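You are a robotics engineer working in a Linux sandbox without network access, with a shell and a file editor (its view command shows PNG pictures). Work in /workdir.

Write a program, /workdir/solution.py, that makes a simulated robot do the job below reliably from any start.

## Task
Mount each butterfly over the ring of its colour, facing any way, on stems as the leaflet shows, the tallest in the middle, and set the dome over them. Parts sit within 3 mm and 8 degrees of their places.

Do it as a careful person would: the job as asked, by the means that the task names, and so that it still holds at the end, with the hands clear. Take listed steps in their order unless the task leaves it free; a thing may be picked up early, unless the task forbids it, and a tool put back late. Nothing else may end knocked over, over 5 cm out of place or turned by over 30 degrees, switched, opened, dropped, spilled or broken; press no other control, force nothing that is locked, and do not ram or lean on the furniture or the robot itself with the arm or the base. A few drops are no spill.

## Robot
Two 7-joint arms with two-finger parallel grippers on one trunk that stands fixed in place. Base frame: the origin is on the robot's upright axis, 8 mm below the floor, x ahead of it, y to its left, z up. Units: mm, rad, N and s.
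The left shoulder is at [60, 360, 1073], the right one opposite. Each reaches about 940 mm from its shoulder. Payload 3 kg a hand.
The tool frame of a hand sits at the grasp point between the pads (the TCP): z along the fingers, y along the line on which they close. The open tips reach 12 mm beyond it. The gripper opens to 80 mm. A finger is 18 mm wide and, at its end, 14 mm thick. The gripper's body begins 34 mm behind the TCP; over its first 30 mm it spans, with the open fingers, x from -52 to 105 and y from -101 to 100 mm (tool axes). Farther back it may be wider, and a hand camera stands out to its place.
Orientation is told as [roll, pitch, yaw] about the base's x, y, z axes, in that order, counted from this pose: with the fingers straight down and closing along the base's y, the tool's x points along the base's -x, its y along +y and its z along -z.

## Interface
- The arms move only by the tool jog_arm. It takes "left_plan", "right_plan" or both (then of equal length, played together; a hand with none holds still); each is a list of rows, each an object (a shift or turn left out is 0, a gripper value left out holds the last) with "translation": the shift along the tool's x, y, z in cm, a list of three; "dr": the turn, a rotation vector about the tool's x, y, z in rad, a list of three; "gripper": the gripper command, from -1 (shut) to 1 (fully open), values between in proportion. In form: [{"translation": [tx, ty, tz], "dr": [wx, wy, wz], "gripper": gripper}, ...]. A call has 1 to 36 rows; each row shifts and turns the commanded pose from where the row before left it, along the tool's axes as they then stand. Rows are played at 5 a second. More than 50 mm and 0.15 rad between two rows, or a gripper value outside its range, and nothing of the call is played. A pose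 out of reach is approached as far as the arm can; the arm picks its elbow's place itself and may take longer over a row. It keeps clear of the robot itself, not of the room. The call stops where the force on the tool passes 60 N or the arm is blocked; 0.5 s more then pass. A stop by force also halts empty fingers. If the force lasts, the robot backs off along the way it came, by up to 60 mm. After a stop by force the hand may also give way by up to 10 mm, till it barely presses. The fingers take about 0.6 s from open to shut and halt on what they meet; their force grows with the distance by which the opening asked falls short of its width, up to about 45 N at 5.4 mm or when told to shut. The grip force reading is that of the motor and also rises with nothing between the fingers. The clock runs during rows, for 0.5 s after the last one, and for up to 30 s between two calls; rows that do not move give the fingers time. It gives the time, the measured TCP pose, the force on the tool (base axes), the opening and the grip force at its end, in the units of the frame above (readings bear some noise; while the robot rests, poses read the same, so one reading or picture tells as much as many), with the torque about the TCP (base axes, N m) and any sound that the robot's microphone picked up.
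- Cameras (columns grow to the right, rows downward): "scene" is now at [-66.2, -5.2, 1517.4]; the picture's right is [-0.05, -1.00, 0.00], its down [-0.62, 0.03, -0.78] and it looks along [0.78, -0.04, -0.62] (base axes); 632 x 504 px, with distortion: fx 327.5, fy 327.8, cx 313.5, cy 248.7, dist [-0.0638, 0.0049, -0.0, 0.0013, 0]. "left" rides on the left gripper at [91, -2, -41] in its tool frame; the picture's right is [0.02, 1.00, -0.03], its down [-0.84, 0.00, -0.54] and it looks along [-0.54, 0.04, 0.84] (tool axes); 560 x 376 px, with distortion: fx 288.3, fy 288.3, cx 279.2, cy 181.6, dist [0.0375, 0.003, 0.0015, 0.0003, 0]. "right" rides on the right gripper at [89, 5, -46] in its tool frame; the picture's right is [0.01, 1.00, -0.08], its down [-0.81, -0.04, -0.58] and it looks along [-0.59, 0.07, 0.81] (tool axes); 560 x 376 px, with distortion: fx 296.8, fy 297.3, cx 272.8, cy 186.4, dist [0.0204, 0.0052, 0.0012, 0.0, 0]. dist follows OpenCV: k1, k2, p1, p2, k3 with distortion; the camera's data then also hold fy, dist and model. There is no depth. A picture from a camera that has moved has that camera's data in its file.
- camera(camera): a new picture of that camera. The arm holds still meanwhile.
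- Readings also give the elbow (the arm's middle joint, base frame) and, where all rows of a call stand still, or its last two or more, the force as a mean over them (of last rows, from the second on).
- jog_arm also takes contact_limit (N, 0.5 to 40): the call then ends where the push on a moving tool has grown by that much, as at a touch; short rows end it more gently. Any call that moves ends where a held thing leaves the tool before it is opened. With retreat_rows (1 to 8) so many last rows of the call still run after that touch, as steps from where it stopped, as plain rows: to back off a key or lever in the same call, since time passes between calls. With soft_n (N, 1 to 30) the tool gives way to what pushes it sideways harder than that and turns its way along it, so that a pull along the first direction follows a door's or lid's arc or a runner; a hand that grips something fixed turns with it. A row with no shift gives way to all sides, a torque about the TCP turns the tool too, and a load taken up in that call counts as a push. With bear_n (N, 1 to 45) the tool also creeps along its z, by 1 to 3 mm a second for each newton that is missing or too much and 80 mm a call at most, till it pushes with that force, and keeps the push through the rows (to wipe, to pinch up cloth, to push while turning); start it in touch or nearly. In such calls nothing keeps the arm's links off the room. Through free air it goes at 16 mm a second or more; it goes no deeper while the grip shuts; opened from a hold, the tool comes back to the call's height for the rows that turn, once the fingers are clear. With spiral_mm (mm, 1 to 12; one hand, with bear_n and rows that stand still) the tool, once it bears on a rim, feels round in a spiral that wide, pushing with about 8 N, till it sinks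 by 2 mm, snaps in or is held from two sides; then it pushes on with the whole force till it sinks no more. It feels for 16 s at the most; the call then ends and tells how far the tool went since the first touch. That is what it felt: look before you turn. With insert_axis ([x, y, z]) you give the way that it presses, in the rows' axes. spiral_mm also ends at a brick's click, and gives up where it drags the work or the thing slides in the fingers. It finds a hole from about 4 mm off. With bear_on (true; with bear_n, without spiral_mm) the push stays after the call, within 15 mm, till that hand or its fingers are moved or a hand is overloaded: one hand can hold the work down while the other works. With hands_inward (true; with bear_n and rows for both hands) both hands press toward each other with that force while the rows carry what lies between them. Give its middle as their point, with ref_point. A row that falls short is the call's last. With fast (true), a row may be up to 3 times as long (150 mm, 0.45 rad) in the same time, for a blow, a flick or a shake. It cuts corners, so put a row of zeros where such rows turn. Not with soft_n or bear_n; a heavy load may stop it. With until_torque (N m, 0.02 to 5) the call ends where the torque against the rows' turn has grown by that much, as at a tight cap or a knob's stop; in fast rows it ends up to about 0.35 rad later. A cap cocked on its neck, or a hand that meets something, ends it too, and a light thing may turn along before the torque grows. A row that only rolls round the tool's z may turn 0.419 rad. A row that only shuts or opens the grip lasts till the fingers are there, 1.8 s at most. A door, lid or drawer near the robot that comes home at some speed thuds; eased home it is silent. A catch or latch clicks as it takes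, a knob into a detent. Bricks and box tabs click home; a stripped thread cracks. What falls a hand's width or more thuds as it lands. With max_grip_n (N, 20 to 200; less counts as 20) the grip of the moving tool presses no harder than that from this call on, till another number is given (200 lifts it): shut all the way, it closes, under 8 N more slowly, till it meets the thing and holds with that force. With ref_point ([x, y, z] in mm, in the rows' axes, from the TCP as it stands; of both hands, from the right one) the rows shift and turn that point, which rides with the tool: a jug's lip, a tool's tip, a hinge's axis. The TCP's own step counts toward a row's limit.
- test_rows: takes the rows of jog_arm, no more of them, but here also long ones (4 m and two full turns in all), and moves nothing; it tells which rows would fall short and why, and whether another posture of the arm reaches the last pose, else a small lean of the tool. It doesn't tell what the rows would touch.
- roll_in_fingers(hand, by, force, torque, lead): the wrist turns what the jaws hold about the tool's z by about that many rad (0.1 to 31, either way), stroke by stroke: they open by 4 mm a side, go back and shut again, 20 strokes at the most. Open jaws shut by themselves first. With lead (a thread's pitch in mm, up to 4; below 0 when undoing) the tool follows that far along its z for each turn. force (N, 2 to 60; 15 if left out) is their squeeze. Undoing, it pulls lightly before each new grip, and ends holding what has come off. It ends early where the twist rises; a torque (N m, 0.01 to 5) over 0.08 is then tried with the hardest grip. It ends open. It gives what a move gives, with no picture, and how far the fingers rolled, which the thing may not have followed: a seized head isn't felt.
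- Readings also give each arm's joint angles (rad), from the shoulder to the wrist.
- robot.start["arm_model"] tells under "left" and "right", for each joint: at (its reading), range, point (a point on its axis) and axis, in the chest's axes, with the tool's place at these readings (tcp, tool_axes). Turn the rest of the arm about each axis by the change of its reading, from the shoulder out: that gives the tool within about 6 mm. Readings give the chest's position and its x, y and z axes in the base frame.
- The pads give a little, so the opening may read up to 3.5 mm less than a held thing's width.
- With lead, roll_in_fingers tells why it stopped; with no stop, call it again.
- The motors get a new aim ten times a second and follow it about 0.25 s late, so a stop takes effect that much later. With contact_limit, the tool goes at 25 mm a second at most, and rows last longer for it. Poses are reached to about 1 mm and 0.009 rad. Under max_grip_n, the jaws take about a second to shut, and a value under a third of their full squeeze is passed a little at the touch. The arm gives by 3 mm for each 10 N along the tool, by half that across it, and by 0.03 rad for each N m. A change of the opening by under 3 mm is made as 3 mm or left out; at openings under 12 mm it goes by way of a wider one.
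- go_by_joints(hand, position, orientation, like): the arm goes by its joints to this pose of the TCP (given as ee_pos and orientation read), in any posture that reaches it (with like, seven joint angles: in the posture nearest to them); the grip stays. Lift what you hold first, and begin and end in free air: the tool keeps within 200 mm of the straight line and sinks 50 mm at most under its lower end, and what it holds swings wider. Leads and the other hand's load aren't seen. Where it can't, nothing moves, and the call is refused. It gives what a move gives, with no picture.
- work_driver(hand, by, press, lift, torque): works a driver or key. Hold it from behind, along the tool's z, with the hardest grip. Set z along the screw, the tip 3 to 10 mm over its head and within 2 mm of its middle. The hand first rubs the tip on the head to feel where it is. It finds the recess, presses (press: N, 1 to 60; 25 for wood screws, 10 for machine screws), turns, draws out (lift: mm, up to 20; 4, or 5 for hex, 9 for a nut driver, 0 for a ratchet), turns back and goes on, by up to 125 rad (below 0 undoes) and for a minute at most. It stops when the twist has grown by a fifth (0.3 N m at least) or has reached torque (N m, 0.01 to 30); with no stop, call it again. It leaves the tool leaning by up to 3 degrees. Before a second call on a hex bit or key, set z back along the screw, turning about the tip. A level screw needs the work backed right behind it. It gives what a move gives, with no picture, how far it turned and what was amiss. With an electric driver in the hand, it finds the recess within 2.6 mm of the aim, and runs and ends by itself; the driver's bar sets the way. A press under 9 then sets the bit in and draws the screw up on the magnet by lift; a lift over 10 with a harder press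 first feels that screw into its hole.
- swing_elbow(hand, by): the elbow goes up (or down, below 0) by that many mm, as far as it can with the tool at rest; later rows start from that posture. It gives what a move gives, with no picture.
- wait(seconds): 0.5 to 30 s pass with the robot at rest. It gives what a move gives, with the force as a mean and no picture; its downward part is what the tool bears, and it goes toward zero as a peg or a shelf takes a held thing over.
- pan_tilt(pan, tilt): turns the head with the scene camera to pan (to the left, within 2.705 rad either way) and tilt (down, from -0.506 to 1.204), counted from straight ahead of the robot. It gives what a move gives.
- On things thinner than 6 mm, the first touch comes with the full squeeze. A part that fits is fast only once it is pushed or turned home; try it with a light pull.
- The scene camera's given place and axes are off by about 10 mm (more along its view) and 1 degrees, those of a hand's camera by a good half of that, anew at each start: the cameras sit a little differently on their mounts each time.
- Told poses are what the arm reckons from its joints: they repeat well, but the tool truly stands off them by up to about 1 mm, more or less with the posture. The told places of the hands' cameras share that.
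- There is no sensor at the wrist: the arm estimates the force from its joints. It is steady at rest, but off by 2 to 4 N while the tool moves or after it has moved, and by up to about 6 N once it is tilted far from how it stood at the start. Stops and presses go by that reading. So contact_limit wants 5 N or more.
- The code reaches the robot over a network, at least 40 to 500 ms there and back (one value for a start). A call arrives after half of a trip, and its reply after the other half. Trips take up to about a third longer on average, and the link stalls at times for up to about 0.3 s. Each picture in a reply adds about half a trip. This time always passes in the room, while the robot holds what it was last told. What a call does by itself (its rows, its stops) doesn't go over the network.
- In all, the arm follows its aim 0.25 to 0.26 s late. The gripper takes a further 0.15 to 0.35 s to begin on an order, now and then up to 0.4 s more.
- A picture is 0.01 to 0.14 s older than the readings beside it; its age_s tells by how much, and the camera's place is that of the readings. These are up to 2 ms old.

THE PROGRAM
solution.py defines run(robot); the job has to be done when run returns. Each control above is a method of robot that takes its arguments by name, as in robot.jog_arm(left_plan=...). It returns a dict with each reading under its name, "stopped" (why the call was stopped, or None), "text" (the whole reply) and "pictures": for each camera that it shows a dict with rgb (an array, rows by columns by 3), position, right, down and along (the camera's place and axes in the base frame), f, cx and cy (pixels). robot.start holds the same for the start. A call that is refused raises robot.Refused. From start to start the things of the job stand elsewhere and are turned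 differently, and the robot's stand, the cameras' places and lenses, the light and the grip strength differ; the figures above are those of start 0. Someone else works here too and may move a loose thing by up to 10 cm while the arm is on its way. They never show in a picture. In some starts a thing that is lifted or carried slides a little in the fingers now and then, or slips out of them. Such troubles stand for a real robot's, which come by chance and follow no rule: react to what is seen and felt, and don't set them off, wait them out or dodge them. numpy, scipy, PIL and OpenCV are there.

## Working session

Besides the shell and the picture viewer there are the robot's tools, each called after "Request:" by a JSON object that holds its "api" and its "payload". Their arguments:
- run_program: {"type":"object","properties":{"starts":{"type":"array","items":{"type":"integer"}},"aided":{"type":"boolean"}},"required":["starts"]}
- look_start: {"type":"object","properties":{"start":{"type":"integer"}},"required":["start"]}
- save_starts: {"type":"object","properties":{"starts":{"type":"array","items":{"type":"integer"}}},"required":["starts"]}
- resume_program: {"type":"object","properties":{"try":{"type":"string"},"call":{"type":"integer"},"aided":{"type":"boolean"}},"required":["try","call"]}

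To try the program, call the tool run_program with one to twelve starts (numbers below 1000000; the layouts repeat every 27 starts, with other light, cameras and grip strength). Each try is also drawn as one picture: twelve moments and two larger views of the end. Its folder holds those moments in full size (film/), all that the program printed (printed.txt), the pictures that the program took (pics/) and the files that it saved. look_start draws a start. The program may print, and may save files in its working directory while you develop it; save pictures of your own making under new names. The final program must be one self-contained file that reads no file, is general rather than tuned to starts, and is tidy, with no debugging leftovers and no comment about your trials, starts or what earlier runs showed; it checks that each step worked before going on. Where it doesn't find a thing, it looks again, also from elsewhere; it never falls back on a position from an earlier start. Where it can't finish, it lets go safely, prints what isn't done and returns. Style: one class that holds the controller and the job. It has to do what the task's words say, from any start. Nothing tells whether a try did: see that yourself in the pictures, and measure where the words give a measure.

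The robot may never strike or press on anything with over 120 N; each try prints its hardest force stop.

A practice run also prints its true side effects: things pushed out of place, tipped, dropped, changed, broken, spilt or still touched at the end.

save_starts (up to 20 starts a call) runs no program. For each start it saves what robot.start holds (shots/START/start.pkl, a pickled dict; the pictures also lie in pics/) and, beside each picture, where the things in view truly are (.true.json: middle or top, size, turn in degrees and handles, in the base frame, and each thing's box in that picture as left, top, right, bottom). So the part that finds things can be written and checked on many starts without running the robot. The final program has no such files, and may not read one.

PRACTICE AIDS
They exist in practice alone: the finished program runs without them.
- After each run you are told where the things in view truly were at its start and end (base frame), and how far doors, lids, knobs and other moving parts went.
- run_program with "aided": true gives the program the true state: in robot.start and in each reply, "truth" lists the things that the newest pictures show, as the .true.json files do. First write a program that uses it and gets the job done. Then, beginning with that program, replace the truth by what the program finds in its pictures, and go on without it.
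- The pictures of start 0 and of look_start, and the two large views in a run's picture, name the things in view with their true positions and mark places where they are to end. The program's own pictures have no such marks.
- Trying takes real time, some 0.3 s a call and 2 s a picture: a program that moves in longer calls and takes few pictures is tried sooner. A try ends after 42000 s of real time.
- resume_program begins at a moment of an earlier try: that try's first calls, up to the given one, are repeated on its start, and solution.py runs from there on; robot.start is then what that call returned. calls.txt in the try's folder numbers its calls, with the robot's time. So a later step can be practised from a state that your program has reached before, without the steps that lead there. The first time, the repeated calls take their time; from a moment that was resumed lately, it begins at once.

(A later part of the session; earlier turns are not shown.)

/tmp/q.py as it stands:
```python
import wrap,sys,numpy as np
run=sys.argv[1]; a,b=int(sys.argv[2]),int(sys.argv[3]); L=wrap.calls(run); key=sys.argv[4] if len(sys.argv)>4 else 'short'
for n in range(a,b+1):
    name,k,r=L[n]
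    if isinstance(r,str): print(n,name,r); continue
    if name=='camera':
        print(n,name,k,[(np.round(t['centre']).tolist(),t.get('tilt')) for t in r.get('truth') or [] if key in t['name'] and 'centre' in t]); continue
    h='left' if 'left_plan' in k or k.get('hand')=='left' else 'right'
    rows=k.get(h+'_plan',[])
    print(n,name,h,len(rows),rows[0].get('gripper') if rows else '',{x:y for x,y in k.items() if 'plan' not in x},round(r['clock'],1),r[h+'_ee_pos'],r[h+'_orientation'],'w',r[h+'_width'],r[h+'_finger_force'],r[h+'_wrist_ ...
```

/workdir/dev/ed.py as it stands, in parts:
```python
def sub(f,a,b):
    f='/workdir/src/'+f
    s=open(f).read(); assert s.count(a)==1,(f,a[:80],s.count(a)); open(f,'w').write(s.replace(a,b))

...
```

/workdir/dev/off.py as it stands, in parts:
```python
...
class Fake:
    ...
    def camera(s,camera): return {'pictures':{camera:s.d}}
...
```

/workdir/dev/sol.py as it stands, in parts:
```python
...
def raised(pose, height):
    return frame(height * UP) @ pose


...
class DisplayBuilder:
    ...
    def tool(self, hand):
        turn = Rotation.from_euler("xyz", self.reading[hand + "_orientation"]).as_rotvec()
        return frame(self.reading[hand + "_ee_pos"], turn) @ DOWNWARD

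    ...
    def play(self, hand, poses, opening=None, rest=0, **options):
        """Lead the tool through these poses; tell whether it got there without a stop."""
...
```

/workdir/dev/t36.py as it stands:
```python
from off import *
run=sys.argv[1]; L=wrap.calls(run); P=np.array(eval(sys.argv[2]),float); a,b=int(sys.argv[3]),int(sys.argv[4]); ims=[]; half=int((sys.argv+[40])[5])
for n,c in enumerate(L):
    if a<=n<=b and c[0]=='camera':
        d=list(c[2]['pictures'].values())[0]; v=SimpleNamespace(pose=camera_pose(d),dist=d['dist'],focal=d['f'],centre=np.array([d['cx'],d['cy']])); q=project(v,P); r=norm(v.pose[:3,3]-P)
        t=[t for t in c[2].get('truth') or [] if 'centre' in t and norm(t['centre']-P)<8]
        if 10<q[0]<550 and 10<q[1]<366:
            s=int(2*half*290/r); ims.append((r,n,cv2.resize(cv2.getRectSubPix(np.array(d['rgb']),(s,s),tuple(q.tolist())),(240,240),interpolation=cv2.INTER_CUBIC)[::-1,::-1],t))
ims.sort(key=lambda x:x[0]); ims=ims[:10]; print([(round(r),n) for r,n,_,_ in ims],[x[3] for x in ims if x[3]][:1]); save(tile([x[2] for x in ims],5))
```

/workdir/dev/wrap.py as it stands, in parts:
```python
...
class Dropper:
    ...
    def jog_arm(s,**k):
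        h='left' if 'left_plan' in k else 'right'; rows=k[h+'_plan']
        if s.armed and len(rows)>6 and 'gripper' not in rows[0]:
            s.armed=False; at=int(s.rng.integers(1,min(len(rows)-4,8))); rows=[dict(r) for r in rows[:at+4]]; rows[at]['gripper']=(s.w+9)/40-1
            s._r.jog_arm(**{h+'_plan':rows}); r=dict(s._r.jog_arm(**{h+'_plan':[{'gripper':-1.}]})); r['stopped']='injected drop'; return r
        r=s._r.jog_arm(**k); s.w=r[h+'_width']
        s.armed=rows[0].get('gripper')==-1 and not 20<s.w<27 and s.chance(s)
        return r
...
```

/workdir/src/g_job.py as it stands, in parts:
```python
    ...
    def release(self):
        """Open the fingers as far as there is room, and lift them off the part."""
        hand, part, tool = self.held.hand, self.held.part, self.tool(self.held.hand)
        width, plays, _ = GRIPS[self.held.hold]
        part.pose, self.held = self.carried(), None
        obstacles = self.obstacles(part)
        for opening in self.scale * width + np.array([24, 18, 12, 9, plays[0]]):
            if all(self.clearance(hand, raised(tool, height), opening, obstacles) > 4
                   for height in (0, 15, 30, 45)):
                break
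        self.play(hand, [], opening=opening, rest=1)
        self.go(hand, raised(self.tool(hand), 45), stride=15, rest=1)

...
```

```bash
cd /workdir && sed -n 120,133p runs/026_start180/calls.txt | cut -c1-160; ls runs/026_start180; cat > solution.py <<'E'
import numpy as np
def run(robot):
    def show(tag):
        r=robot.camera(camera='right'); print(tag,[(np.round(t['centre'],1).tolist(),t.get('tilt')) for t in r.get('truth') or [] if 'short' in t['name'] and 'centre' in t])
    show('lowered')
    r=robot.jog_arm(right_plan=[{'gripper':-0.1158880085584928}]); print(r['right_width'],r['right_ee_pos']); show('opened')
    r=robot.jog_arm(right_plan=[{'translation':[0,0,-1.125]}]*4+[{}]); show('lifted')
    robot.wait(seconds=5); show('5s')
    robot.wait(seconds=10); show('15s')
E
```

```text
120 221.5 s camera
121 223.7 s jog_arm
122 225.5 s jog_arm
123 228.7 s jog_arm
124 229.6 s jog_arm
125 233.0 s jog_arm
126 234.2 s jog_arm
127 235.7 s jog_arm
128 240.6 s jog_arm
129 242.7 s go_by_joints
130 246.3 s jog_arm
131 246.3 s camera
132 249.7 s jog_arm
133 249.8 s camera
calls.pkl
calls.txt
film
film.png
pics
printed.txt
solution.py
trace.txt
```

Request:
{"api": "resume_program", "payload": {"try": "026_start180", "call": 125, "aided": true}}

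```text
start 180: the program ran to its end; ended at 252 s after 9 calls; force stops 0; side effects: none; picture: runs/027_start180/film.png
truly, at the start (base frame, mm): tall brass stem middle [735.0, -315.0, 864.0], turned -114.0 degrees; enamel butterfly middle [712.0, -88.0, 842.0], turned -87.0 degrees; medium brass stem middle [771.0, -176.0, 854.0], turned 54.0 degrees; enamel butterfly middle [609.0, -267.0, 842.0], turned -85.0 degrees; short brass stem middle [588.0, -63.0, 830.0], turned -82.0 degrees; enamel butterfly middle [687.0, -241.0, 842.0], turned -114.0 degrees; medium brass stem middle [755.0, -145.0, 853.0], turned 124.0 degrees; enamel butterfly middle [621.0, -191.0, 842.0], turned -93.0 degrees; short brass stem middle [654.0, -340.0, 830.0], turned -111.0 degrees; enamel butterfly middle [634.0, -114.0, 842.0], turned -106.0 degrees; medium brass stem middle [764.0, -217.0, 854.0], turned -100.0 degrees; enamel butterfly middle [647.0, -38.0, 842.0], turned -109.0 degrees; short brass stem middle [791.0, -295.0, 830.0], turned -8.0 degrees; enamel butterfly middle [699.0, -164.0, 842.0], turned -91.0 degrees; display dome middle [765.0, 400.0, 894.0], turned -41.0 degrees; butterfly plinth middle [739.0, 95.0, 834.0], turned -100.0 degrees
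truly, at the end (base frame, mm): tall brass stem middle [739.0, 95.0, 873.0], turned -83.0 degrees; enamel butterfly middle [712.0, -88.0, 842.0], turned -87.0 degrees; medium brass stem middle [731.0, 46.0, 862.0], turned 113.0 degrees; enamel butterfly middle [609.0, -267.0, 842.0], turned -85.0 degrees; short brass stem middle [777.0, 63.0, 851.0], turned -82.0 degrees; enamel butterfly middle [687.0, -241.0, 842.0], turned -114.0 degrees; medium brass stem middle [701.0, 126.0, 862.0], turned 142.0 degrees; enamel butterfly middle [621.0, -191.0, 842.0], turned -93.0 degrees; short brass stem middle [711.0, -68.0, 828.0], turned -150.0 degrees; enamel butterfly middle [634.0, -114.0, 842.0], turned -106.0 degrees; medium brass stem middle [785.0, 112.0, 862.0], turned -110.0 degrees; enamel butterfly middle [647.0, -38.0, 842.0], turned -109.0 degrees; short brass stem middle [693.0, 78.0, 851.0], turned -9.0 degrees; enamel butterfly middle [699.0, -164.0, 842.0], turned -91.0 degrees; display dome middle [765.0, 401.0, 894.0], turned -41.0 degrees; butterfly work board middle [731.0, 48.0, 825.0], turned -100.0 degrees
truly, parts that move: curling wand switch turns from 0 (shut) to 50 (open) degrees: -0 at the start, -0 to -0 on the way, -0 at the end; roller drawer slides from 0 (shut) to 240 (open) mm: 0 at the start, 0 to 0 on the way, 0 at the end
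lowered [([777.0, 63.0, 851.0], 0), ([757.0, -38.0, 841.0], 0), ([693.0, 78.0, 851.0], 0)]
35.3 [757.5, -38.2, 851.4]
opened [([777.0, 63.0, 851.0], 0), ([763.0, -44.0, 841.0], 26), ([693.0, 78.0, 851.0], 0)]
lifted [([777.0, 63.0, 851.0], 0), ([711.0, -68.0, 828.0], 90), ([693.0, 78.0, 851.0], 0)]
5s [([777.0, 63.0, 851.0], 0), ([711.0, -68.0, 828.0], 90), ([693.0, 78.0, 851.0], 0)]
15s [([777.0, 63.0, 851.0], 0), ([711.0, -68.0, 828.0], 90), ([693.0, 78.0, 851.0], 0)]
```

```bash
cd /workdir && cat > solution.py <<'E'
import numpy as np
def run(robot):
    def show(tag):
        r=robot.camera(camera='right'); print(tag,[(np.round(t['centre'],1).tolist(),t.get('tilt')) for t in r.get('truth') or [] if 'short' in t['name'] and 'centre' in t][1])
    r=robot.jog_arm(right_plan=[{'gripper':17.3/40-1}]); print(r['right_width'],r['right_ee_pos'],r['clock']); show('opened'); show('again')
    r=robot.jog_arm(right_plan=[{'gripper':-0.1158880085584928}]); print(r['right_width'],r['right_ee_pos']); show('opened')
    r=robot.jog_arm(right_plan=[{'translation':[0,0,-1.125]}]*4+[{}]); show('lifted')
E
```

```text
(no output)
```

Request:
{"api": "resume_program", "payload": {"try": "026_start180", "call": 125, "aided": true}}

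```text
start 180: the program ran to its end; ended at 237 s after 7 calls; force stops 0; side effects: none; picture: runs/028_start180/film.png
truly, at the start (base frame, mm): tall brass stem middle [735.0, -315.0, 864.0], turned -114.0 degrees; enamel butterfly middle [712.0, -88.0, 842.0], turned -87.0 degrees; medium brass stem middle [771.0, -176.0, 854.0], turned 54.0 degrees; enamel butterfly middle [609.0, -267.0, 842.0], turned -85.0 degrees; short brass stem middle [588.0, -63.0, 830.0], turned -82.0 degrees; enamel butterfly middle [687.0, -241.0, 842.0], turned -114.0 degrees; medium brass stem middle [755.0, -145.0, 853.0], turned 124.0 degrees; enamel butterfly middle [621.0, -191.0, 842.0], turned -93.0 degrees; short brass stem middle [654.0, -340.0, 830.0], turned -111.0 degrees; enamel butterfly middle [634.0, -114.0, 842.0], turned -106.0 degrees; medium brass stem middle [764.0, -217.0, 854.0], turned -100.0 degrees; enamel butterfly middle [647.0, -38.0, 842.0], turned -109.0 degrees; short brass stem middle [791.0, -295.0, 830.0], turned -8.0 degrees; enamel butterfly middle [699.0, -164.0, 842.0], turned -91.0 degrees; display dome middle [765.0, 400.0, 894.0], turned -41.0 degrees; butterfly plinth middle [739.0, 95.0, 834.0], turned -100.0 degrees
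truly, at the end (base frame, mm): tall brass stem middle [739.0, 95.0, 873.0], turned -83.0 degrees; enamel butterfly middle [712.0, -88.0, 842.0], turned -87.0 degrees; medium brass stem middle [731.0, 46.0, 862.0], turned 113.0 degrees; enamel butterfly middle [609.0, -267.0, 842.0], turned -85.0 degrees; enamel butterfly middle [687.0, -241.0, 842.0], turned -114.0 degrees; medium brass stem middle [701.0, 126.0, 862.0], turned 142.0 degrees; enamel butterfly middle [621.0, -191.0, 842.0], turned -93.0 degrees; short brass stem middle [757.0, -38.0, 841.0], turned -61.0 degrees; enamel butterfly middle [634.0, -114.0, 842.0], turned -106.0 degrees; medium brass stem middle [785.0, 112.0, 862.0], turned -110.0 degrees; enamel butterfly middle [647.0, -38.0, 842.0], turned -109.0 degrees; short brass stem middle [693.0, 78.0, 851.0], turned -9.0 degrees; enamel butterfly middle [699.0, -164.0, 842.0], turned -91.0 degrees; display dome middle [765.0, 401.0, 894.0], turned -41.0 degrees; butterfly work board middle [731.0, 48.0, 825.0], turned -100.0 degrees; butterfly plinth middle [739.0, 95.0, 834.0], turned -100.0 degrees
17.3 [757.5, -38.2, 851.3] 234.2
opened ([693.0, 78.0, 851.0], 0)
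again ([693.0, 78.0, 851.0], 0)
35.3 [757.5, -38.2, 851.4]
opened ([693.0, 78.0, 851.0], 0)
lifted ([693.0, 78.0, 851.0], 0)
```

```bash
cd /workdir/dev && cat > /tmp/e.py <<'E'
from ed import *
sub('g_job.py','''        """Open the fingers as far as there is room, and lift them off the part."""''','''        """Let the part settle in a loose grip, then open as far as there is room, and lift off."""''')
sub('g_job.py','''        self.play(hand, [], opening=opening, rest=1)
        self.go(hand, raised(self.tool(hand), 45)''','''        for stage in sorted({self.scale * width + plays[0], opening}):
            self.play(hand, [], opening=stage, rest=2)
        self.go(hand, raised(self.tool(hand), 45)''')
E
cat ed.py; PYTHONPATH=. python /tmp/e.py; grep -n "def release" -A16 ../src/g_job.py; PYTHONPATH=. python /tmp/q.py 026_start180 140 146; python t36.py 026_start180 707,-52,829 131 152 60
```

```text
def sub(f,a,b):
    f='/workdir/src/'+f
    s=open(f).read(); assert s.count(a)==1,(f,a[:80],s.count(a)); open(f,'w').write(s.replace(a,b))

def cut(f,a,b,new):
    s=open('/workdir/src/'+f).read(); i=s.index(a); j=s.index(b,i); open('/workdir/src/'+f,'w').write(s[:i]+new+s[j:])
218:    def release(self):
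219-        """Let the part settle in a loose grip, then open as far as there is room, and lift off."""
220-        hand, part, tool = self.held.hand, self.held.part, self.tool(self.held.hand)
221-        width, plays, _ = GRIPS[self.held.hold]
222-        part.pose, self.held = self.carried(), None
223-        obstacles = self.obstacles(part)
224-        for opening in self.scale * width + np.array([24, 18, 12, 9, plays[0]]):
225-            if all(self.clearance(hand, raised(tool, height), opening, obstacles) > 4
226-                   for height in (0, 15, 30, 45)):
227-                break
228-        for stage in sorted({self.scale * width + plays[0], opening}):
229-            self.play(hand, [], opening=stage, rest=2)
230-        self.go(hand, raised(self.tool(hand), 45), stride=15, rest=1)
231-
232-    def carry(self, goal, height):
233-        self.travel(self.held.hand, raised(goal @ inv(self.held.pose), height))
234-
140 jog_arm left 36 -0.4158880085584927 {} 303.6 [670.5, -39.4, 943.3] [-0.175, 0.174, 0.759] w 24.0 0.1 [0.3, 1.3, 0.3] None None 
141 jog_arm left 7 None {} 305.5 [652.0, -44.3, 913.7] [0.004, 0.266, 1.426] w 24.0 0.1 [1.8, 1.1, 1.8] None None 
142 camera {'camera': 'left'} [([777.0, 63.0, 851.0], 0), ([707.0, -52.0, 829.0], 90)]
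143 jog_arm left 4 None {} 307.0 [706.7, -53.1, 874.4] [-0.002, 0.26, 1.431] w 24.0 0.0 [2.2, 0.9, 0.0] None None 
144 camera {'camera': 'left'} [([777.0, 63.0, 851.0], 0), ([707.0, -52.0, 829.0], 90)]
145 jog_arm left 9 None {'contact_limit': 10} 309.2 [709.8, -48.9, 857.3] [-0.009, 0.262, 1.424] w 24.0 0.1 [2.5, 0.6, 1.4] stopped in row 8 (left hand): the force on the tool changed  None 
146 jog_arm left 22 None {} 314.2 [299.8, 599.4, 1180.6] [0.0, 0.002, -0.002] w 24.0 0.0 [0.4, 1.7, 0.2] None None 
[(131, 144), (168, 131), (175, 142), (245, 133), (267, 137), (279, 135), (285, 149), (287, 151), (310, 139)] [[{'name': 'short brass stem', 'centre': [707.0, -52.0, 829.0], 'size': [11.0, 11.0, 37.0], 'yaw': 172.0, 'tilt': 90, 'foot_top_z': [821.0, 836.0]}]]
```

View /workdir/pics/a.png

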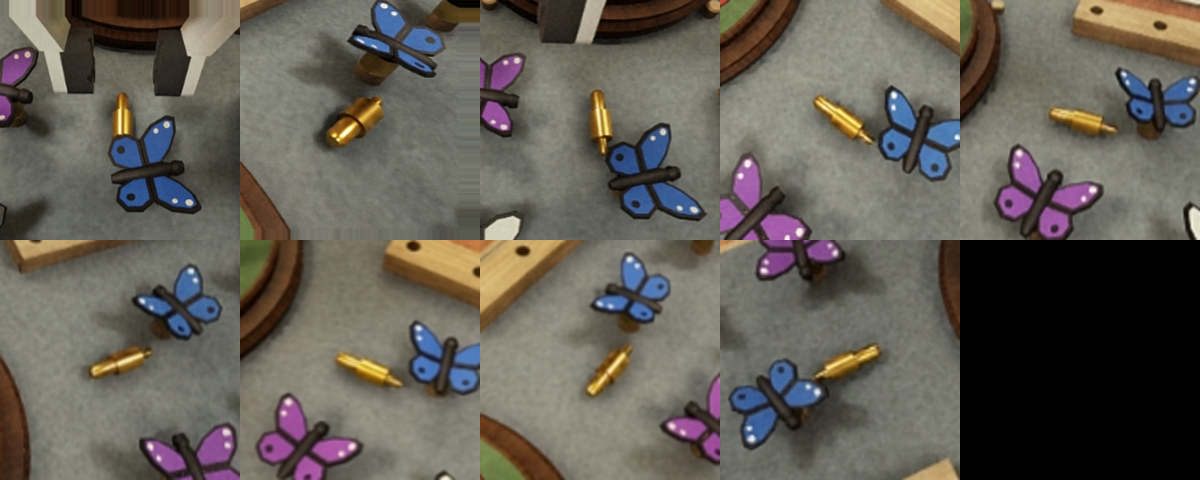

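```bash
cd /workdir && for s in 164 170 174 172; do echo == $s; grep -E "TAKE|!!|held w|play|detect|FORGET|DONE|lower" runs/026_start$s/trace.txt | awk '/!!/{f=1} f' | grep -v "detect.*) $" | cut -c1-150 | head -64; done
```

```text
== 164
[63 129] !! go RuntimeError('the tall part left the fingers')
[71 142]   FORGET short [  33.5 -131.3   -9.7]
[71 142] detect 2 short 4 (60,) t[49, -168, -16]L:206 s[57, -97, -16]L:137
[71 142] TAKE medium  right  cost 3.4 [(40, -90), (40, 190)] [  78.5 -222.7   -7.8]
[77 186]   held w 10.6
[83 203]   lower [0.4 0.5 0.2] [-1.4, -1.1, 2.1]
[86 205]   DONE medium stem of the green ring
[86 205] TAKE tall  right  cost 9.6 [(30, 111), (-60, 70)] [  49.4 -167.9  -16. ]
[92 219]   play right [ 1.8 -0.4 -3.4 -0.2 -0.3 -0.1] stopped in row 7 (right hand): the force on the tool changed by as much as  23.7 [-0.1, 0.0, 3.8
[93 221]   held w 10.6
[98 232]   lower [-0.  -0.4  0.2] [-0.3, -2.4, 1.8]
[101 235]   DONE tall stem of the blue ring
[101 235] TAKE short  right  cost 0.4 [(-15, 0), (-15, 20)] [ 119.8 -407.9  -21.5]
[107 248]   held w 10.6
[112 257]   lower [ 0.3  0.1 -0.3] [0.6, 1.3, 1.4]
[115 260]   DONE short stem of the orange ring
[115 260] TAKE short  right RELAY cost 5.6 [(0, 10), (0, 30)] [  47.6 -174.8   -9.7]
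[117 279]   FORGET short [  47.6 -174.8   -9.7]
[117 279] !! close_in RuntimeError("the short part isn't where it was seen")
[125 290] detect 1 short 4 (60,) s[-1, -168, -16]L:120
[125 290] TAKE short  left RELAY cost 18.3 [(-10, -49), (-10, -29)] [  -0.8 -167.9  -15.9]
[134 340]   held w 10.2
[137 347]   lower [ 0.5 -0.   0.6] [0.8, 1.1, 0.5]
[139 350] TAKE short  right  cost 7.8 [(-30, -29), (60, -100)] [ -62.9 -101.7  -15.9]
[147 392]   play right [-4.3  0.6 -7.7 -0.1  0.1  0.3] stopped in row 6 (right hand): the force on the tool changed by as much as  23.7 [-0.5, 1.7, 2.
[149 396]   FORGET short [-63.  -96.1 -15.9]
[149 396] !! take RuntimeError("the fingers didn't close on the short part")
[157 410]   FORGET butterfly [   4.6 -187.6  -14.1]
[157 410] detect 1 butterfly 4 (60,) b[5, -196, -18]L:108
[157 410] detect 1 short 4 (60,) s[-59, -82, -16]L:137
[157 410] TAKE short  right RELAY cost 13.0 [(55, 160), (-35, -20)] [-59.  -82.1 -16.3]
[163 453]   play right [ 2.8 -0.2 -1.5 -0.1  0.1 -0.1] stopped in row 7 (right hand): the force on the tool changed by as much as  24.0 [-2.1, 0.5, 2.
[165 456]   FORGET short [-59.5 -83.2 -16.3]
[165 456] !! take RuntimeError("the fingers didn't close on the short part")
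[175 480] detect 1 short 4 (60,) s[-59, -83, -16]L:131
[175 480] TAKE short  right RELAY cost 11.5 [(55, 162), (-35, -20)] [-59.4 -82.6 -15.9]
[183 529]   play right [ 4.1 -0.2 -3.4  0.3  0.   0.1] stopped in row 7 (right hand): the force on the tool changed by as much as  23.4 [-4.6, -0.8, 3
[185 532]   FORGET short [-59.3 -83.6 -15.9]
[185 532] !! take RuntimeError("the fingers didn't close on the short part")
[195 554] detect 1 short 4 (60,) s[-55, -85, -17]L:150
[195 554]   FORGET short [ 56.9 -97.2 -16. ]
[195 554]   FORGET short [-54.6 -84.7 -17. ]
[195 554] !! advance RuntimeError("the short stem of the yellow ring can't be reached")
[205 605] detect 1 short 4 (60,) s[56, -98, -16]L:125 s[66, -150, -16]L:75
[205 605] TAKE short  right RELAY cost 27.4 [(25, 141), (25, 141)] [ 56.  -98.3 -15.9]
[211 646]   play right [ 1.3  0.  -3.6  0.2 -0.2  0.2] stopped in row 6 (right hand): the force on the tool changed by as much as  23.0 [0.0, 1.2, 2.8
[212 648]   held w 10.6
[215 655]   lower [-0.4  1.  -0.2] [0.1, 0.5, 2.4]
[217 657] TAKE short  left RELAY cost 19.3 [(-15, -39), (-15, -39)] [  25.6 -142.   -16. ]
[225 708]   play left [-1.1 -0.1 -3.5  0.1 -0.  -0.2] stopped in row 7 (left hand): the force on the tool changed by as much as w 23.0 [-0.7, 1.3, 0.0
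[226 710]   held w 10.2
[227 711]   play left [-76.    1.8 -43.3  -0.1  -0.    0.4] stopped in row 5 (left hand): the held thing left the tool; the commanded p 0.0 [-0.3, 1.4
[227 711]   FORGET short [  24.9 -141.3  -16. ]
[227 711] !! go RuntimeError('the short part left the fingers')
[237 732] detect 1 short 4 (60,) s[1, -130, -16]L:144
[237 732] TAKE short  right RELAY cost 18.4 [(10, -41), (10, -41)] [   1.5 -129.7  -15.9]
[243 775]   play right [ 0.2  0.  -3.2 -0.1  0.2 -0. ] stopped in row 7 (right hand): the force on the tool changed by as much as  23.4 [1.1, 1.2, 3.2
[244 777]   held w 10.6
[247 785]   lower [ 0.4  0.4 -0. ] [0.9, 1.0, 1.2]
[249 787] TAKE short  left RELAY cost 18.2 [(-20, -41), (-20, -41)] [  26.5 -142.6  -15.9]
[257 836]   play left [-1.7 -0.4 -2.7  0.  -0.1  0.1] stopped in row 7 (left hand): the force on the tool changed by as much as w 24.0 [-0.5, 1.6, 0.2
[258 837]   held w 10.2
[261 843]   lower [-0.3 -0.3  9.1] [0.2, 1.9, 0.8]
[264 848] TAKE short  right  cost 8.1 [(-25, -41), (65, -100)] [ -64.  -103.1  -15.9]
== 170
[91 207] !! go RuntimeError('the short part left the fingers')
[99 223] detect 1 short 4 (60,) s[41, -232, -16]L:137
[99 223] TAKE short  left  cost 1.9 [(20, -120), (20, -50)] [-119.7 -323.8  -21.2]
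[107 268]   held w 10.7
[108 273]   play left [ -53.  -196.1  -40.4  -12.9   -3.7   38.9] injected drop 0.0 [1.0, 0.2, -2.1] [ 0.5  0.8  0.3  1.2 -0.4  1.4 -0.7]
[108 273]   FORGET short [-119.6 -325.   -21.2]
[108 273] !! go RuntimeError('the short part left the fingers')
[118 296] detect 1 short 4 (60,) s[-70, -278, -17]L:112
[118 296] TAKE short  left  cost 1.7 [(5, -40), (5, -30)] [-107.2 -286.8   -9.7]
[126 345]   held w 10.7
[127 349]   play left [  10.1 -133.3  -19.3   -0.5   -0.3    4.4] injected drop 0.0 [-0.2, 0.2, -2.0] [ 0.4  0.6  0.3  1.5 -0.2  1.2  0.1]
[127 349]   FORGET short [-106.5 -287.7   -9.7]
[127 349] !! go RuntimeError('the short part left the fingers')
[137 374]   FORGET butterfly [ -68.9 -226.4  -14.4]
[137 374] detect 1 butterfly 4 (60,) b[-70, -221, -8]L:113
[137 374] detect 1 short 4 (60,) s[-56, -169, -16]L:79
[137 374] TAKE short  left RELAY cost 14.9 [(-10, -99), (-10, 61)] [  41.1 -231.9  -15.9]
[144 422]   play left [ -1.2   0.4 -13.6  -0.2  -0.    0.4] stopped in row 7 (left hand): the force on the tool changed by as much as w 17.9 [-0.9, 0.
[144 422] !! take RuntimeError("the fingers can't get down to the short part")
[150 439] TAKE short  left RELAY cost 15.0 [(-10, -99), (-10, 62)] [  41.2 -231.2  -15.9]
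[157 486]   play left [ -2.    0.5 -13.5  -0.3   0.3   0.3] stopped in row 9 (left hand): the force on the tool changed by as much as w 17.9 [-0.7, 0.
[157 486] !! take RuntimeError("the fingers can't get down to the short part")
[163 501] TAKE short  left RELAY cost 15.0 [(-10, -99), (-10, 62)] [  41.6 -231.4  -16. ]
[171 553]   play left [-0.7 -0.  -2.8  0.1 -0.4 -0.2] stopped in row 7 (left hand): the force on the tool changed by as much as w 17.9 [0.6, 0.4, -1.0
[172 554]   held w 10.9
[175 566]   lower [ 0.7 -0.1  1. ] [-0.2, -0.3, -0.9]
[177 570] TAKE short  right  cost 6.0 [(-25, 62), (65, 180)] [-66.4 146.2 -15.9]
[185 621]   play right [-0.5  0.4 -3.  -0.2 -0.2  0.1] stopped in row 7 (right hand): the force on the tool changed by as much as  22.9 [-1.2, 2.0, 0.
[186 623]   held w 10.4
[187 628]   play right [  14.2 -107.5  -19.6  -14.6  -39.3   85.5] injected drop 0.0 [-2.2, 1.6, -0.4] [ 0.7  0.7  0.1  1.6 -0.6  0.4 -0.5]
[187 628]   FORGET short [-66.6 146.4 -15.9]
[187 628] !! go RuntimeError('the short part left the fingers')
[197 653] detect 1 short 4 (60,) s[-68, 81, -16]L:125
[197 653] TAKE short  left RELAY cost 13.5 [(20, 88), (20, -171)] [-68.2  81.5 -15.9]
[203 696]   play left [ 0.9  0.4 -2.7 -0.2 -0.2  0.2] stopped in row 6 (left hand): the force on the tool changed by as much as w 24.7 [-1.9, 0.0, 0.4
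[204 698]   held w 10.4
[208 714]   lower [ 0.6 -0.4  0.1] [-0.2, -1.9, -2.3]
[210 717] TAKE short  left  cost 6.4 [(-25, 9), (65, -150)] [  -2.6 -129.   -16. ]
[217 763]   held w 10.7
[222 777]   lower [-0.3 -0.7  2.4] [-2.3, -0.5, -0.7]
[225 781]   DONE short stem of the orange ring
[225 781] TAKE short  right RELAY cost 28.2 [(19, 114), (19, 15)] [ -70.2 -277.7  -17.4]
[233 836]   play right [ 2.  -0.1 -2.3 -0.  -0.2  0.1] stopped in row 6 (right hand): the force on the tool changed by as much as  23.9 [1.3, -1.3, 1.
[234 838]   held w 10.4
[237 848]   lower [ 0.6  0.7 -0.3] [1.3, 2.0, 0.2]
[239 852] TAKE short  left  cost 10.4 [(61, -165), (-35, -110)] [-62.9 -97.2 -14.5]
[246 903]   play left [ 16.6   0.3 -12.8  -0.1  -0.2   0.1] stopped in row 7 (left hand): the force on the tool changed by as much as w 25.5 [-2.0, -0
[246 903] !! take RuntimeError("the fingers can't get down to the short part")
[251 917] TAKE short  left  cost 10.5 [(57, -164), (-30, -60)] [-63.9 -97.  -16.2]
[259 968]   FORGET short [-63.6 -97.7 -17.3]
[259 968] !! take RuntimeError("the fingers didn't close on the short part")
[267 989]   FORGET butterfly [ -68.9 -148.1  -14.2]
[267 989]   FORGET butterfly [ -69.  -305.   -14.3]
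[267 989] detect 1 butterfly 4 (60,) b[-67, -311, -11]L:91
[267 989] detect 1 short 4 (60,) s[-62, -98, -16]L:152
[289 1068] TAKE short  left  cost 9.6 [(50, -163), (-40, -60)] [-62.2 -97.6 -16.1]
[297 1123]   play left [ 2.1 -0.  -1.6  0.  -0.1  0.1] stopped in row 7 (left hand): the force on the tool changed by as much as w 25.0 [-3.6, -2.2, -
[299 1127]   FORGET short [-61.9 -98.  -16.1]
[299 1127] !! take RuntimeError("the fingers didn't close on the short part")
[307 1148]   FORGET butterfly [ -68.7 -383.   -14.5]
[307 1148] detect 1 short 4 (60,) s[-61, -97, -17]L:152
[329 1225] detect 1 butterfly 14 (28,) b[-69, -382, -15]:94
[329 1225] TAKE short  left RELAY cost 11.1 [(0, 17), (0, 57)] [-61.3 -97.4 -16.7]
[336 1273]   play left [-1.   0.6 -4.3 -0.1 -0.  -0.1] stopped in row 8 (left hand): the force on the tool changed by as much as w 25.2 [-1.9, 0.5, -2
== 174
[107 188] !! go RuntimeError('the short part left the fingers')
[115 203] detect 1 short 4 (60,) s[58, -211, -10]:104
[115 203] TAKE short  left  cost 0.9 [(10, -10), (10, 100)] [  58.4 -210.6   -9.7]
[121 236]   held w 10.2
[126 247]   lower [ 0.2 -0.   0.1] [-0.5, -1.2, 2.4]
[129 250]   DONE short stem of the white ring
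[129 250] TAKE short  left  cost 1.8 [(25, -150), (25, -120)] [ 132.  -284.4  -20.9]
[136 264]   held w 10.2
[137 269]   play left [0.5 2.  0.  0.1 0.  0.4] injected drop 0.0 [-1.6, -1.2, 0.7] [-0.1  0.2  0.1  2.2 -0.7  0.6 -1.5]
[137 269]   FORGET short [ 131.7 -284.5  -20.9]
[137 269] !! go RuntimeError('the short part left the fingers')
[167 346] detect 1 short 14 (28,) s[-54, -140, -18]L:56
[167 346] TAKE butterfly purple left RELAY cost 2.3 [(5, -84), (5, 40)] [ -69.  -147.7  -14. ]
[175 395]   held w 30.7
[178 405]   lower [ 0.6 -1.  -0.8] [-1.4, -0.5, 3.4]
[180 408] TAKE short  left RELAY cost 28.2 [(-2, -71), (-2, -170)] [ -53.8 -140.   -17.7]
[185 446]   play left [ 0.1  0.7 -5.3  0.1 -0.  -0. ] stopped in row 10 (left hand): the force on the tool changed by as much as  24.8 [-0.6, 0.0, 2.9
[186 448]   play left [  1.6  -0.1 -10.4   0.1   0.1  -0. ] stopped in row 6 (left hand): the force on the tool changed by as much as w 24.8 [-1.0, -1
[188 451]   FORGET short [ -54.  -139.2  -15.8]
[188 451] !! take RuntimeError("the fingers didn't close on the short part")
[196 467] detect 1 short 4 (60,) s[-53, -152, -16]L:150
[196 467] TAKE short  left RELAY cost 18.3 [(20, 105), (20, 6)] [ -52.9 -152.3  -15.9]
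[202 507]   play left [ 1.  -0.2 -3.1  0.  -0.  -0. ] stopped in row 8 (left hand): the force on the tool changed by as much as w 24.8 [-0.5, 1.2, 1.5
[203 508]   held w 9.9
[206 518]   lower [-0.9  0.2 -0.1] [-2.1, -0.5, 3.6]
[208 521] TAKE short  left  cost 5.5 [(-25, -174), (65, -140)] [  22.3 -128.5  -15.9]
[215 557]   held w 9.9
[220 568]   lower [ 0.1 -0.4  0.9] [-1.5, 0.0, 2.9]
[223 570] !! mount RuntimeError("the short stem of the orange ring isn't plainly seen in its place")
[227 581] TAKE butterfly yellow left  cost 1.4 [(5, -63), (5, -20)] [   4.5 -187.3  -13.7]
[233 591]   held w 31.0
[238 600]   lower [1.  0.4 0.5] [-1.5, 1.5, 3.8]
[241 602]   DONE yellow butterfly
[241 602] TAKE butterfly white left  cost 1.7 [(10, -81), (10, 100)] [ -69.  -226.   -13.8]
[247 611]   held w 31.0
[248 615]   play left [243.8  40.2  16.6 -24.2  -4.1 159. ] injected drop 0.0 [-1.0, -1.5, 0.8] [ 0.   0.3  0.2  1.9 -0.2  1.  -0.7]
[248 615]   FORGET butterfly [ -68.9 -226.2  -13.7]
[248 615] !! go RuntimeError('the butterfly part left the fingers')
[256 631] detect 1 butterfly 4 (60,) b[-71, -171, 4]L:233
[256 631] TAKE butterfly orange left  cost 1.4 [(-5, -73), (-5, 40)] [ -69.2 -304.6  -13.8]
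[262 674]   held w 31.0
[267 684]   lower [0.1 0.5 0.7] [-1.6, -0.4, 4.5]
[270 687]   DONE orange butterfly
[270 687] TAKE butterfly white left RELAY cost 2.2 [(42, 98), (-28, 40)] [ -70.6 -170.8    3.7]
[276 714]   held w 30.7
[279 723]   lower [-0.7  0.3  0.1] [-0.2, 0.6, 2.0]
[281 726] TAKE butterfly white left RELAY cost 8.7 [(2, 40), (2, -79)] [ -55.2 -197.7    1.7]
[283 740]   FORGET butterfly [ -55.2 -197.7    1.7]
[283 740] !! close_in RuntimeError("the butterfly part isn't where it was seen")
[291 752] detect 1 butterfly 4 (60,) b[-61, -196, -18]L:137
[291 752] TAKE butterfly white left  cost 3.7 [(30, 27), (-25, -60)] [ -61.4 -195.9  -17.6]
[297 793]   held w 30.7
[302 804]   lower [0.7 0.  0. ] [-2.5, 0.1, 2.4]
[305 806]   DONE white butterfly
[305 806] TAKE butterfly green left  cost 1.6 [(10, -65), (10, 40)] [   4.5 -265.4  -13.7]
[311 814]   held w 31.0
[312 819]   play left [  93.3 -149.4   27.7   -9.9   -3.6   65.5] injected drop 0.0 [-1.1, -0.3, 1.2] [ 0.   0.6  0.1  1.5 -0.1  1.2 -0.3]
[312 819]   FORGET butterfly [   4.9 -264.6  -13.5]
[312 819] !! go RuntimeError('the butterfly part left the fingers')
[320 833] detect 1 butterfly 4 (60,) b[15, -210, -21]:186
[320 833] TAKE butterfly green left  cost 0.6 [(10, -45), (10, 40)] [  14.5 -209.8  -21.5]
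[326 875]   held w 31.0
[331 885]   lower [0.3 0.3 0.7] [-2.7, -0.7, 4.0]
[334 887]   DONE green butterfly
== 172
[51 115] !! go RuntimeError('the medium part left the fingers')
[59 130] detect 1 medium 4 (60,) m[39, -200, -16]L:120
[59 130] TAKE medium  left  cost 1.2 [(-25, -20), (-25, -50)] [  78.7 -390.9   -7.8]
[65 166]   held w 11.2
[70 176]   lower [0.5 0.  0.4] [-0.1, 1.5, 0.1]
[73 179]   DONE medium stem of the red ring
[73 179] TAKE tall  left  cost 0.0 [(0, -10), (0, 10)] [  50.6 -131.7   -9.7]
[79 188]   held w 11.8
[84 196]   lower [ 0.2 -0.   0.2] [0.6, -0.5, 1.3]
[87 199]   DONE tall stem of the blue ring
[87 199] TAKE butterfly orange left RELAY cost 2.3 [(0, -58), (0, 20)] [   4.9 -187.6  -14. ]
[93 237]   held w 32.8
[96 245]   lower [0.  0.1 1.2] [0.1, 0.2, 0.2]
[98 248] TAKE medium  left RELAY cost 14.1 [(-5, -53), (-5, -193)] [  39.1 -199.6  -16. ]
[104 272]   play left [-0.2  0.7 -3.4  0.1  0.   0. ] stopped in row 6 (left hand): the force on the tool changed by as much as w 23.8 [-1.8, 0.7, 0.1
[105 273]   held w 10.9
[106 277]   play left [ 35.9  24.  -53.5  -5.8   2.9 -87.8] injected drop 0.0 [0.9, 0.1, -0.1] [-0.2  0.6  0.5  1.5 -0.3  1.  -1.5]
[106 277]   FORGET medium [  38.6 -199.4  -16. ]
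[106 277] !! go RuntimeError('the medium part left the fingers')
[114 294] detect 1 medium 4 (60,) m[30, -188, -17]L:208
[114 294] TAKE medium  left RELAY cost 10.3 [(5, 98), (5, -1)] [  30.3 -188.3  -16.8]
[120 333]   play left [ 0.3 -0.  -3.1  0.  -0.1  0.1] stopped in row 7 (left hand): the force on the tool changed by as much as w 23.8 [-1.9, 0.1, -0.
[121 334]   held w 10.9
[124 343]   lower [-0.4 -0.  -0.9] [-1.8, -1.2, 0.6]
[126 346] TAKE medium  left  cost 5.3 [(-25, -181), (65, -140)] [  -8.  -135.4  -16. ]
[132 359]   play left [-1.1 -0.4 -2.8  0.2  0.1 -0.1] stopped in row 7 (left hand): the force on the tool changed by as much as w 23.8 [-2.9, 0.2, 3.0
[133 360]   held w 10.9
[138 370]   lower [ 0.5 -0.5 14.6] [0.5, 0.1, -1.4]
[143 377]   lower [-0.5  0.2  0.9] [1.1, 1.0, -0.1]
[146 379]   DONE medium stem of the purple ring
[146 379] TAKE short  left  cost 1.0 [(25, -130), (25, -20)] [-116.4 -228.8  -20.8]
[152 390]   held w 11.2
[153 394]   play left [ 14.4 -56.6 -15.7  -5.9  -6.1  21.6] stopped in row 19 (left hand): the held thing left the tool; the commanded  0.0 [-0.2, -0.
[153 394]   FORGET short [-116.2 -229.1  -20.8]
[153 394] !! go RuntimeError('the short part left the fingers')
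[161 411] detect 1 short 4 (60,) s[-46, -123, -16]L:132
[161 411] TAKE short  left  cost 1.1 [(20, -90), (20, -10)] [  57.8 -210.7   -9.7]
[167 454]   held w 10.9
[172 464]   lower [0.1 0.1 0.6] [-3.0, -0.3, 1.5]
[175 467]   DONE short stem of the yellow ring
[175 467] TAKE short  left  cost 1.0 [(-15, 20), (-15, -80)] [  52.6 -250.    -9.7]
[181 476]   held w 10.9
[182 479]   play left [-180.    40.5    7.2  -12.7    4.8  -55.9] stopped in row 10 (left hand): the held thing left the tool; the commanded  0.0 [-0.
[182 479]   FORGET short [  52.8 -249.4   -9.7]
[182 479] !! go RuntimeError('the short part left the fingers')
[190 494] detect 1 short 4 (60,) s[36, -152, -10]:132
[190 494] TAKE short  left  cost 0.9 [(25, -60), (25, 90)] [  36.1 -151.6   -9.7]
[196 527]   held w 10.9
[201 540]   lower [ 0.2 -0.5 -0.1] [-1.0, 1.9, 1.6]
[204 543]   DONE short stem of the white ring
[204 543] TAKE short  left RELAY cost 11.7 [(-10, -59), (-10, -39)] [ -45.9 -122.8  -16. ]
[210 576]   play left [-1.   0.6 -3.2  0.1  0.1  0.1] stopped in row 6 (left hand): the force on the tool changed by as much as w 23.8 [-0.7, -0.3, 2.
[211 577]   held w 10.6
[214 585]   lower [-0.   0.9 -0.1] [-1.0, 0.3, 1.7]
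[216 588] TAKE short  left  cost 4.6 [(-25, -39), (65, -130)] [-55.7 115.4 -16. ]
[222 596]   play left [-0.9 -0.1 -3.5 -0.   0.1  0. ] stopped in row 6 (left hand): the force on the tool changed by as much as w 23.8 [-1.5, 0.3, 1.4
[223 597]   held w 10.4
[224 600]   play left [  50.1 -128.8   56.2   25.3  -62.5  -86.4] injected drop 0.0 [1.0, 1.8, 0.1] [-1.2  0.1  0.9  2.4  0.4  0.4 -1.5]
[224 600]   FORGET short [-58.3 113.8 -16. ]
[224 600] !! go RuntimeError('the short part left the fingers')
[232 616] detect 1 short 4 (60,) s[-56, 114, -16]L:151
[232 616] TAKE short  left  cost 4.7 [(-25, -38), (65, -130)] [-56.5 113.9 -15.9]
[238 653]   play left [-0.7  0.2 -2.7  0.1  0.1 -0. ] stopped in row 5 (left hand): the force on the tool changed by as much as w 23.8 [0.8, -0.7, 0.7
[239 654]   held w 10.6
```

```bash
cd /workdir/dev && for a in "164 162 165" "164 182 185" "170 255 259" "170 295 299" "174 184 188"; do set -- $a; echo "== $a"; PYTHONPATH=. python /tmp/q.py 026_start$1 $2 $3 | cut -c1-190; done; cat t47.py; cat t25.py
```

```text
== 164 162 165
162 jog_arm right 9 None {'contact_limit': 10} 450.4 [692.1, 12.9, 842.8] [-0.007, 0.96, 2.798] w 24.0 0.0 [-1.7, -0.4, 1.9] None None 
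163 jog_arm right 7 None {'contact_limit': 5} 452.6 [692.6, 13.1, 841.0] [0.003, 0.965, 2.807] w 24.0 0.0 [-2.1, 0.5, 2.6] stopped in row 7 (right hand): the force on the tool changed None 
164 jog_arm right 1 -1.0 {'max_grip_n': 25} 455.0 [692.4, 13.0, 841.2] [0.003, 0.965, 2.807] w 3.5 23.4 [-1.7, 0.6, 2.1] None None 
165 jog_arm right 1 -0.4108480421222471 {} 456.2 [692.4, 13.0, 841.2] [0.003, 0.965, 2.807] w 23.7 0.0 [-1.8, 0.7, 2.0] None None 
== 164 182 185
182 jog_arm right 9 None {'contact_limit': 10} 527.2 [695.6, 11.4, 844.8] [-0.009, 0.967, 2.804] w 23.4 0.0 [-2.8, -0.9, 6.2] None None 
183 jog_arm right 8 None {'contact_limit': 5} 529.1 [695.5, 11.6, 843.4] [-0.007, 0.96, 2.808] w 23.4 0.1 [-4.6, -0.8, 3.4] stopped in row 7 (right hand): the force on the tool changed None 
184 jog_arm right 1 -1.0 {'max_grip_n': 25} 530.7 [696.2, 11.5, 843.3] [-0.002, 0.953, 2.806] w 3.2 25.3 [-2.3, -0.8, 4.7] None None 
185 jog_arm right 1 -0.4108480421222471 {} 531.8 [695.8, 11.2, 843.0] [-0.002, 0.953, 2.808] w 23.0 0.1 [-3.2, -2.1, 1.7] None None 
== 170 255 259
255 camera {'camera': 'left'} [([597.0, 19.0, 830.0], 90), ([600.0, -51.0, 830.0], 90), ([628.0, 94.0, 853.0], 0)]
256 jog_arm left 8 None {'contact_limit': 10} 961.7 [574.9, 11.6, 842.5] [-0.007, 0.915, -2.841] w 16.9 0.0 [-2.2, -1.4, -1.5] None None 
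257 jog_arm left 6 None {'contact_limit': 5} 963.8 [575.9, 12.8, 839.0] [-0.004, 0.915, -2.848] w 16.9 0.0 [-1.8, 0.3, 1.0] None None 
258 jog_arm left 1 -1.0 {'max_grip_n': 25} 965.8 [576.3, 12.3, 839.1] [-0.002, 0.918, -2.847] w 3.1 48.7 [-2.0, -1.8, 3.5] None None 
259 jog_arm left 1 -0.5543123323735415 {} 967.9 [576.2, 12.4, 839.1] [-0.001, 0.916, -2.847] w 17.7 0.1 [-2.2, -0.7, -0.8] None None 
== 170 295 299
295 camera {'camera': 'left'} [([598.0, 19.0, 830.0], 90), ([600.0, -52.0, 830.0], 90), ([628.0, 94.0, 853.0], 0)]
296 jog_arm left 8 None {'contact_limit': 10} 1120.3 [577.4, 12.2, 842.6] [0.014, 0.866, -2.843] w 25.0 0.0 [-2.2, -0.7, -1.7] None None 
297 jog_arm left 7 None {'contact_limit': 5} 1122.8 [577.1, 12.5, 839.5] [0.014, 0.866, -2.843] w 25.0 0.0 [-3.6, -2.2, -1.3] stopped in row 7 (left hand): the force on the tool changed  Non
298 jog_arm left 1 -1.0 {'max_grip_n': 25} 1125.5 [577.0, 12.5, 839.7] [0.014, 0.866, -2.843] w 3.6 25.4 [-3.9, -1.8, -1.5] None None 
299 jog_arm left 1 -0.40431233237354147 {} 1127.0 [577.0, 12.6, 839.7] [0.014, 0.866, -2.843] w 23.7 0.0 [-3.9, -1.6, -1.6] None None 
== 174 184 188
184 camera {'camera': 'left'} [([719.0, 414.0, 865.0], 0), ([658.0, 276.0, 843.0], 90), ([661.0, 473.0, 865.0], 0)]
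185 jog_arm left 10 None {'contact_limit': 10} 446.3 [662.8, 261.2, 855.9] [-0.013, 0.131, -1.302] w 24.8 0.0 [-0.6, 0.0, 2.9] stopped in row 10 (left hand): the force on the tool changed No
186 jog_arm left 12 None {'contact_limit': 5} 448.0 [661.9, 261.8, 856.2] [-0.013, 0.133, -1.302] w 24.8 0.1 [-1.0, -1.2, 1.3] stopped in row 6 (left hand): the force on the tool changed  No
187 jog_arm left 1 -1.0 {'max_grip_n': 25} 449.7 [661.8, 261.8, 859.1] [-0.005, 0.131, -1.302] w 0.0 38.0 [-0.7, -0.9, 8.3] None None 
188 jog_arm left 1 -0.421384250078613 {} 451.3 [661.8, 261.7, 859.2] [-0.009, 0.131, -1.302] w 23.1 0.1 [-1.4, -0.5, 1.3] None None 
from t40 import *
sel=sys.argv[1:]
for i,(name,B,V,T,new) in enumerate(drops()):
    if name not in sel and str(i%2) not in sel: continue
    n,P=pickle.load(open('/tmp/d/'+name.replace('/','_'),'rb')); B.reading=B.robot.start
    for t in new[:1]:
        C=[p for p in P[n:] if p.kind==t['kind'] and norm(centre(B,p)-t['centre'])<5]
        if not C: continue
        p=C[0]; jobs=[j for s in B.steps for j in s]; p.colour=B.lost.colour; k=[i for i,j in enumerate(jobs) if B.suits(p,j)][0]
        B.parts=P[:n]+[p]
        for j in jobs[:k]:
            L=[q for q in B.loose_parts(j) if q is not p]
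            if L: B.forget(L[0])
            B.parts.append(SimpleNamespace(kind=j.kind,colour=j.colour,pose=B.goal(j)))
        t0=time.time(); o=''
        for _ in range(4):
            m=B.next_move([jobs[k]],2.5) or B.next_move([jobs[k]],-3) or B.easing_move([jobs[k]])
            if not m or (m.part is not p and m.job): o+=' NONE' if not m else ' other'; break
            ln=lambda t:round(np.degrees(np.arctan2(t[2,0],-t[2,2])))
            o+=f" {'D' if m.job else 'R'}{m.cost:.1f}{'!' if B.margin<0 else ''}({ln(m.pick)},{ln(m.motion@m.pick)})"
            if m.job: break
            m.part.pose=m.motion@m.part.pose; o+=f"{m.hold[0]}{'' if m.part is p else 'N'}t{np.degrees(np.arccos(np.clip(p.pose[2,2],-1,1))):.0f}"
        if t['tilt'] or 'NONE' in o or '!' in o: print(name,p.kind[0],t['tilt'],round(time.time()-t0),o,flush=True)
from t13 import *
COL=['blue', 'green', 'white', 'purple', 'orange', 'red', 'yellow']
def world2(s,seed=0):
    f=glob.glob(f'/tmp/w*_{s%27}.pkl'); rng=np.random.default_rng(s+seed); cols=list(rng.permutation(COL))
    if f:
        B=DisplayBuilder(Fake([{'read':{}}])); B.mounts,B.scale,B.plinth,B.parts,B.pegs,V=pickle.load(open(f[0],'rb')); B.find_leaflet(V)
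        for p in B.parts:
            if p.pose[2,2]<.5: p.pose=frame((*p.pose[:2,3],B.ground(p.pose[:3,3])+5.75),np.arctan2(p.pose[1,2],p.pose[0,2])*UP)@frame(turn=(0,np.pi/2,0))
    else:
        B=world(s); B.pegs=np.c_[PEG,np.full(7,-14.)]; B.plinth.pose=raised(B.plinth.pose,-1.2); B.leaflet=leaflet_balls(B.on_kit((145,-230,-34.5)),B.on_kit((140,170,-34.5)))
    for p in B.parts: p.colour=str(cols.pop()) if p.kind=='butterfly' else None
    for k in B.missing(): B.parts.append(SimpleNamespace(kind=k,colour=None,pose=frame(B.on_kit((-122,40*len(B.parts)-600,-21)))))
    return B
def sim(B):
    t0=time.time(); o=''; B.steps=B.list_steps(COL); o+=str([j.name.split()[-2] for j in B.steps[0]])
    for _ in range(22):
        names=[j.name for j in B.open_jobs()]
        if not names: break
        step=next(st for st in B.steps if any(j.name in names for j in st))
        J=[j for j in step if j.name in names]; m=B.next_move(J,2.5) or B.next_move(J,-3)
        if not m: o+=" STUCK "+names[0]; break
        place=m.motion@m.pick; ln=lambda t:round(np.degrees(np.arctan2(t[2,0],-t[2,2])))
        m.part.pose=m.motion@m.part.pose; B.working=m.hand
        if m.cost>6: o+=f" {m.part.kind[0]}{m.hand[0].upper()}{m.cost:.0f}/{ln(m.pick)},{ln(place)}"+('' if m.job else f">{B.in_kit(m.part.pose[:3,3]).round().astype(int).tolist()}")
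    return o+f' {round(time.time()-t0)}s'
if __name__=='__main__':
  for s in eval(sys.argv[1]):
    for seed in range(int((sys.argv+[1])[2])): print(s,sim(world2(s,seed)),flush=True)
```

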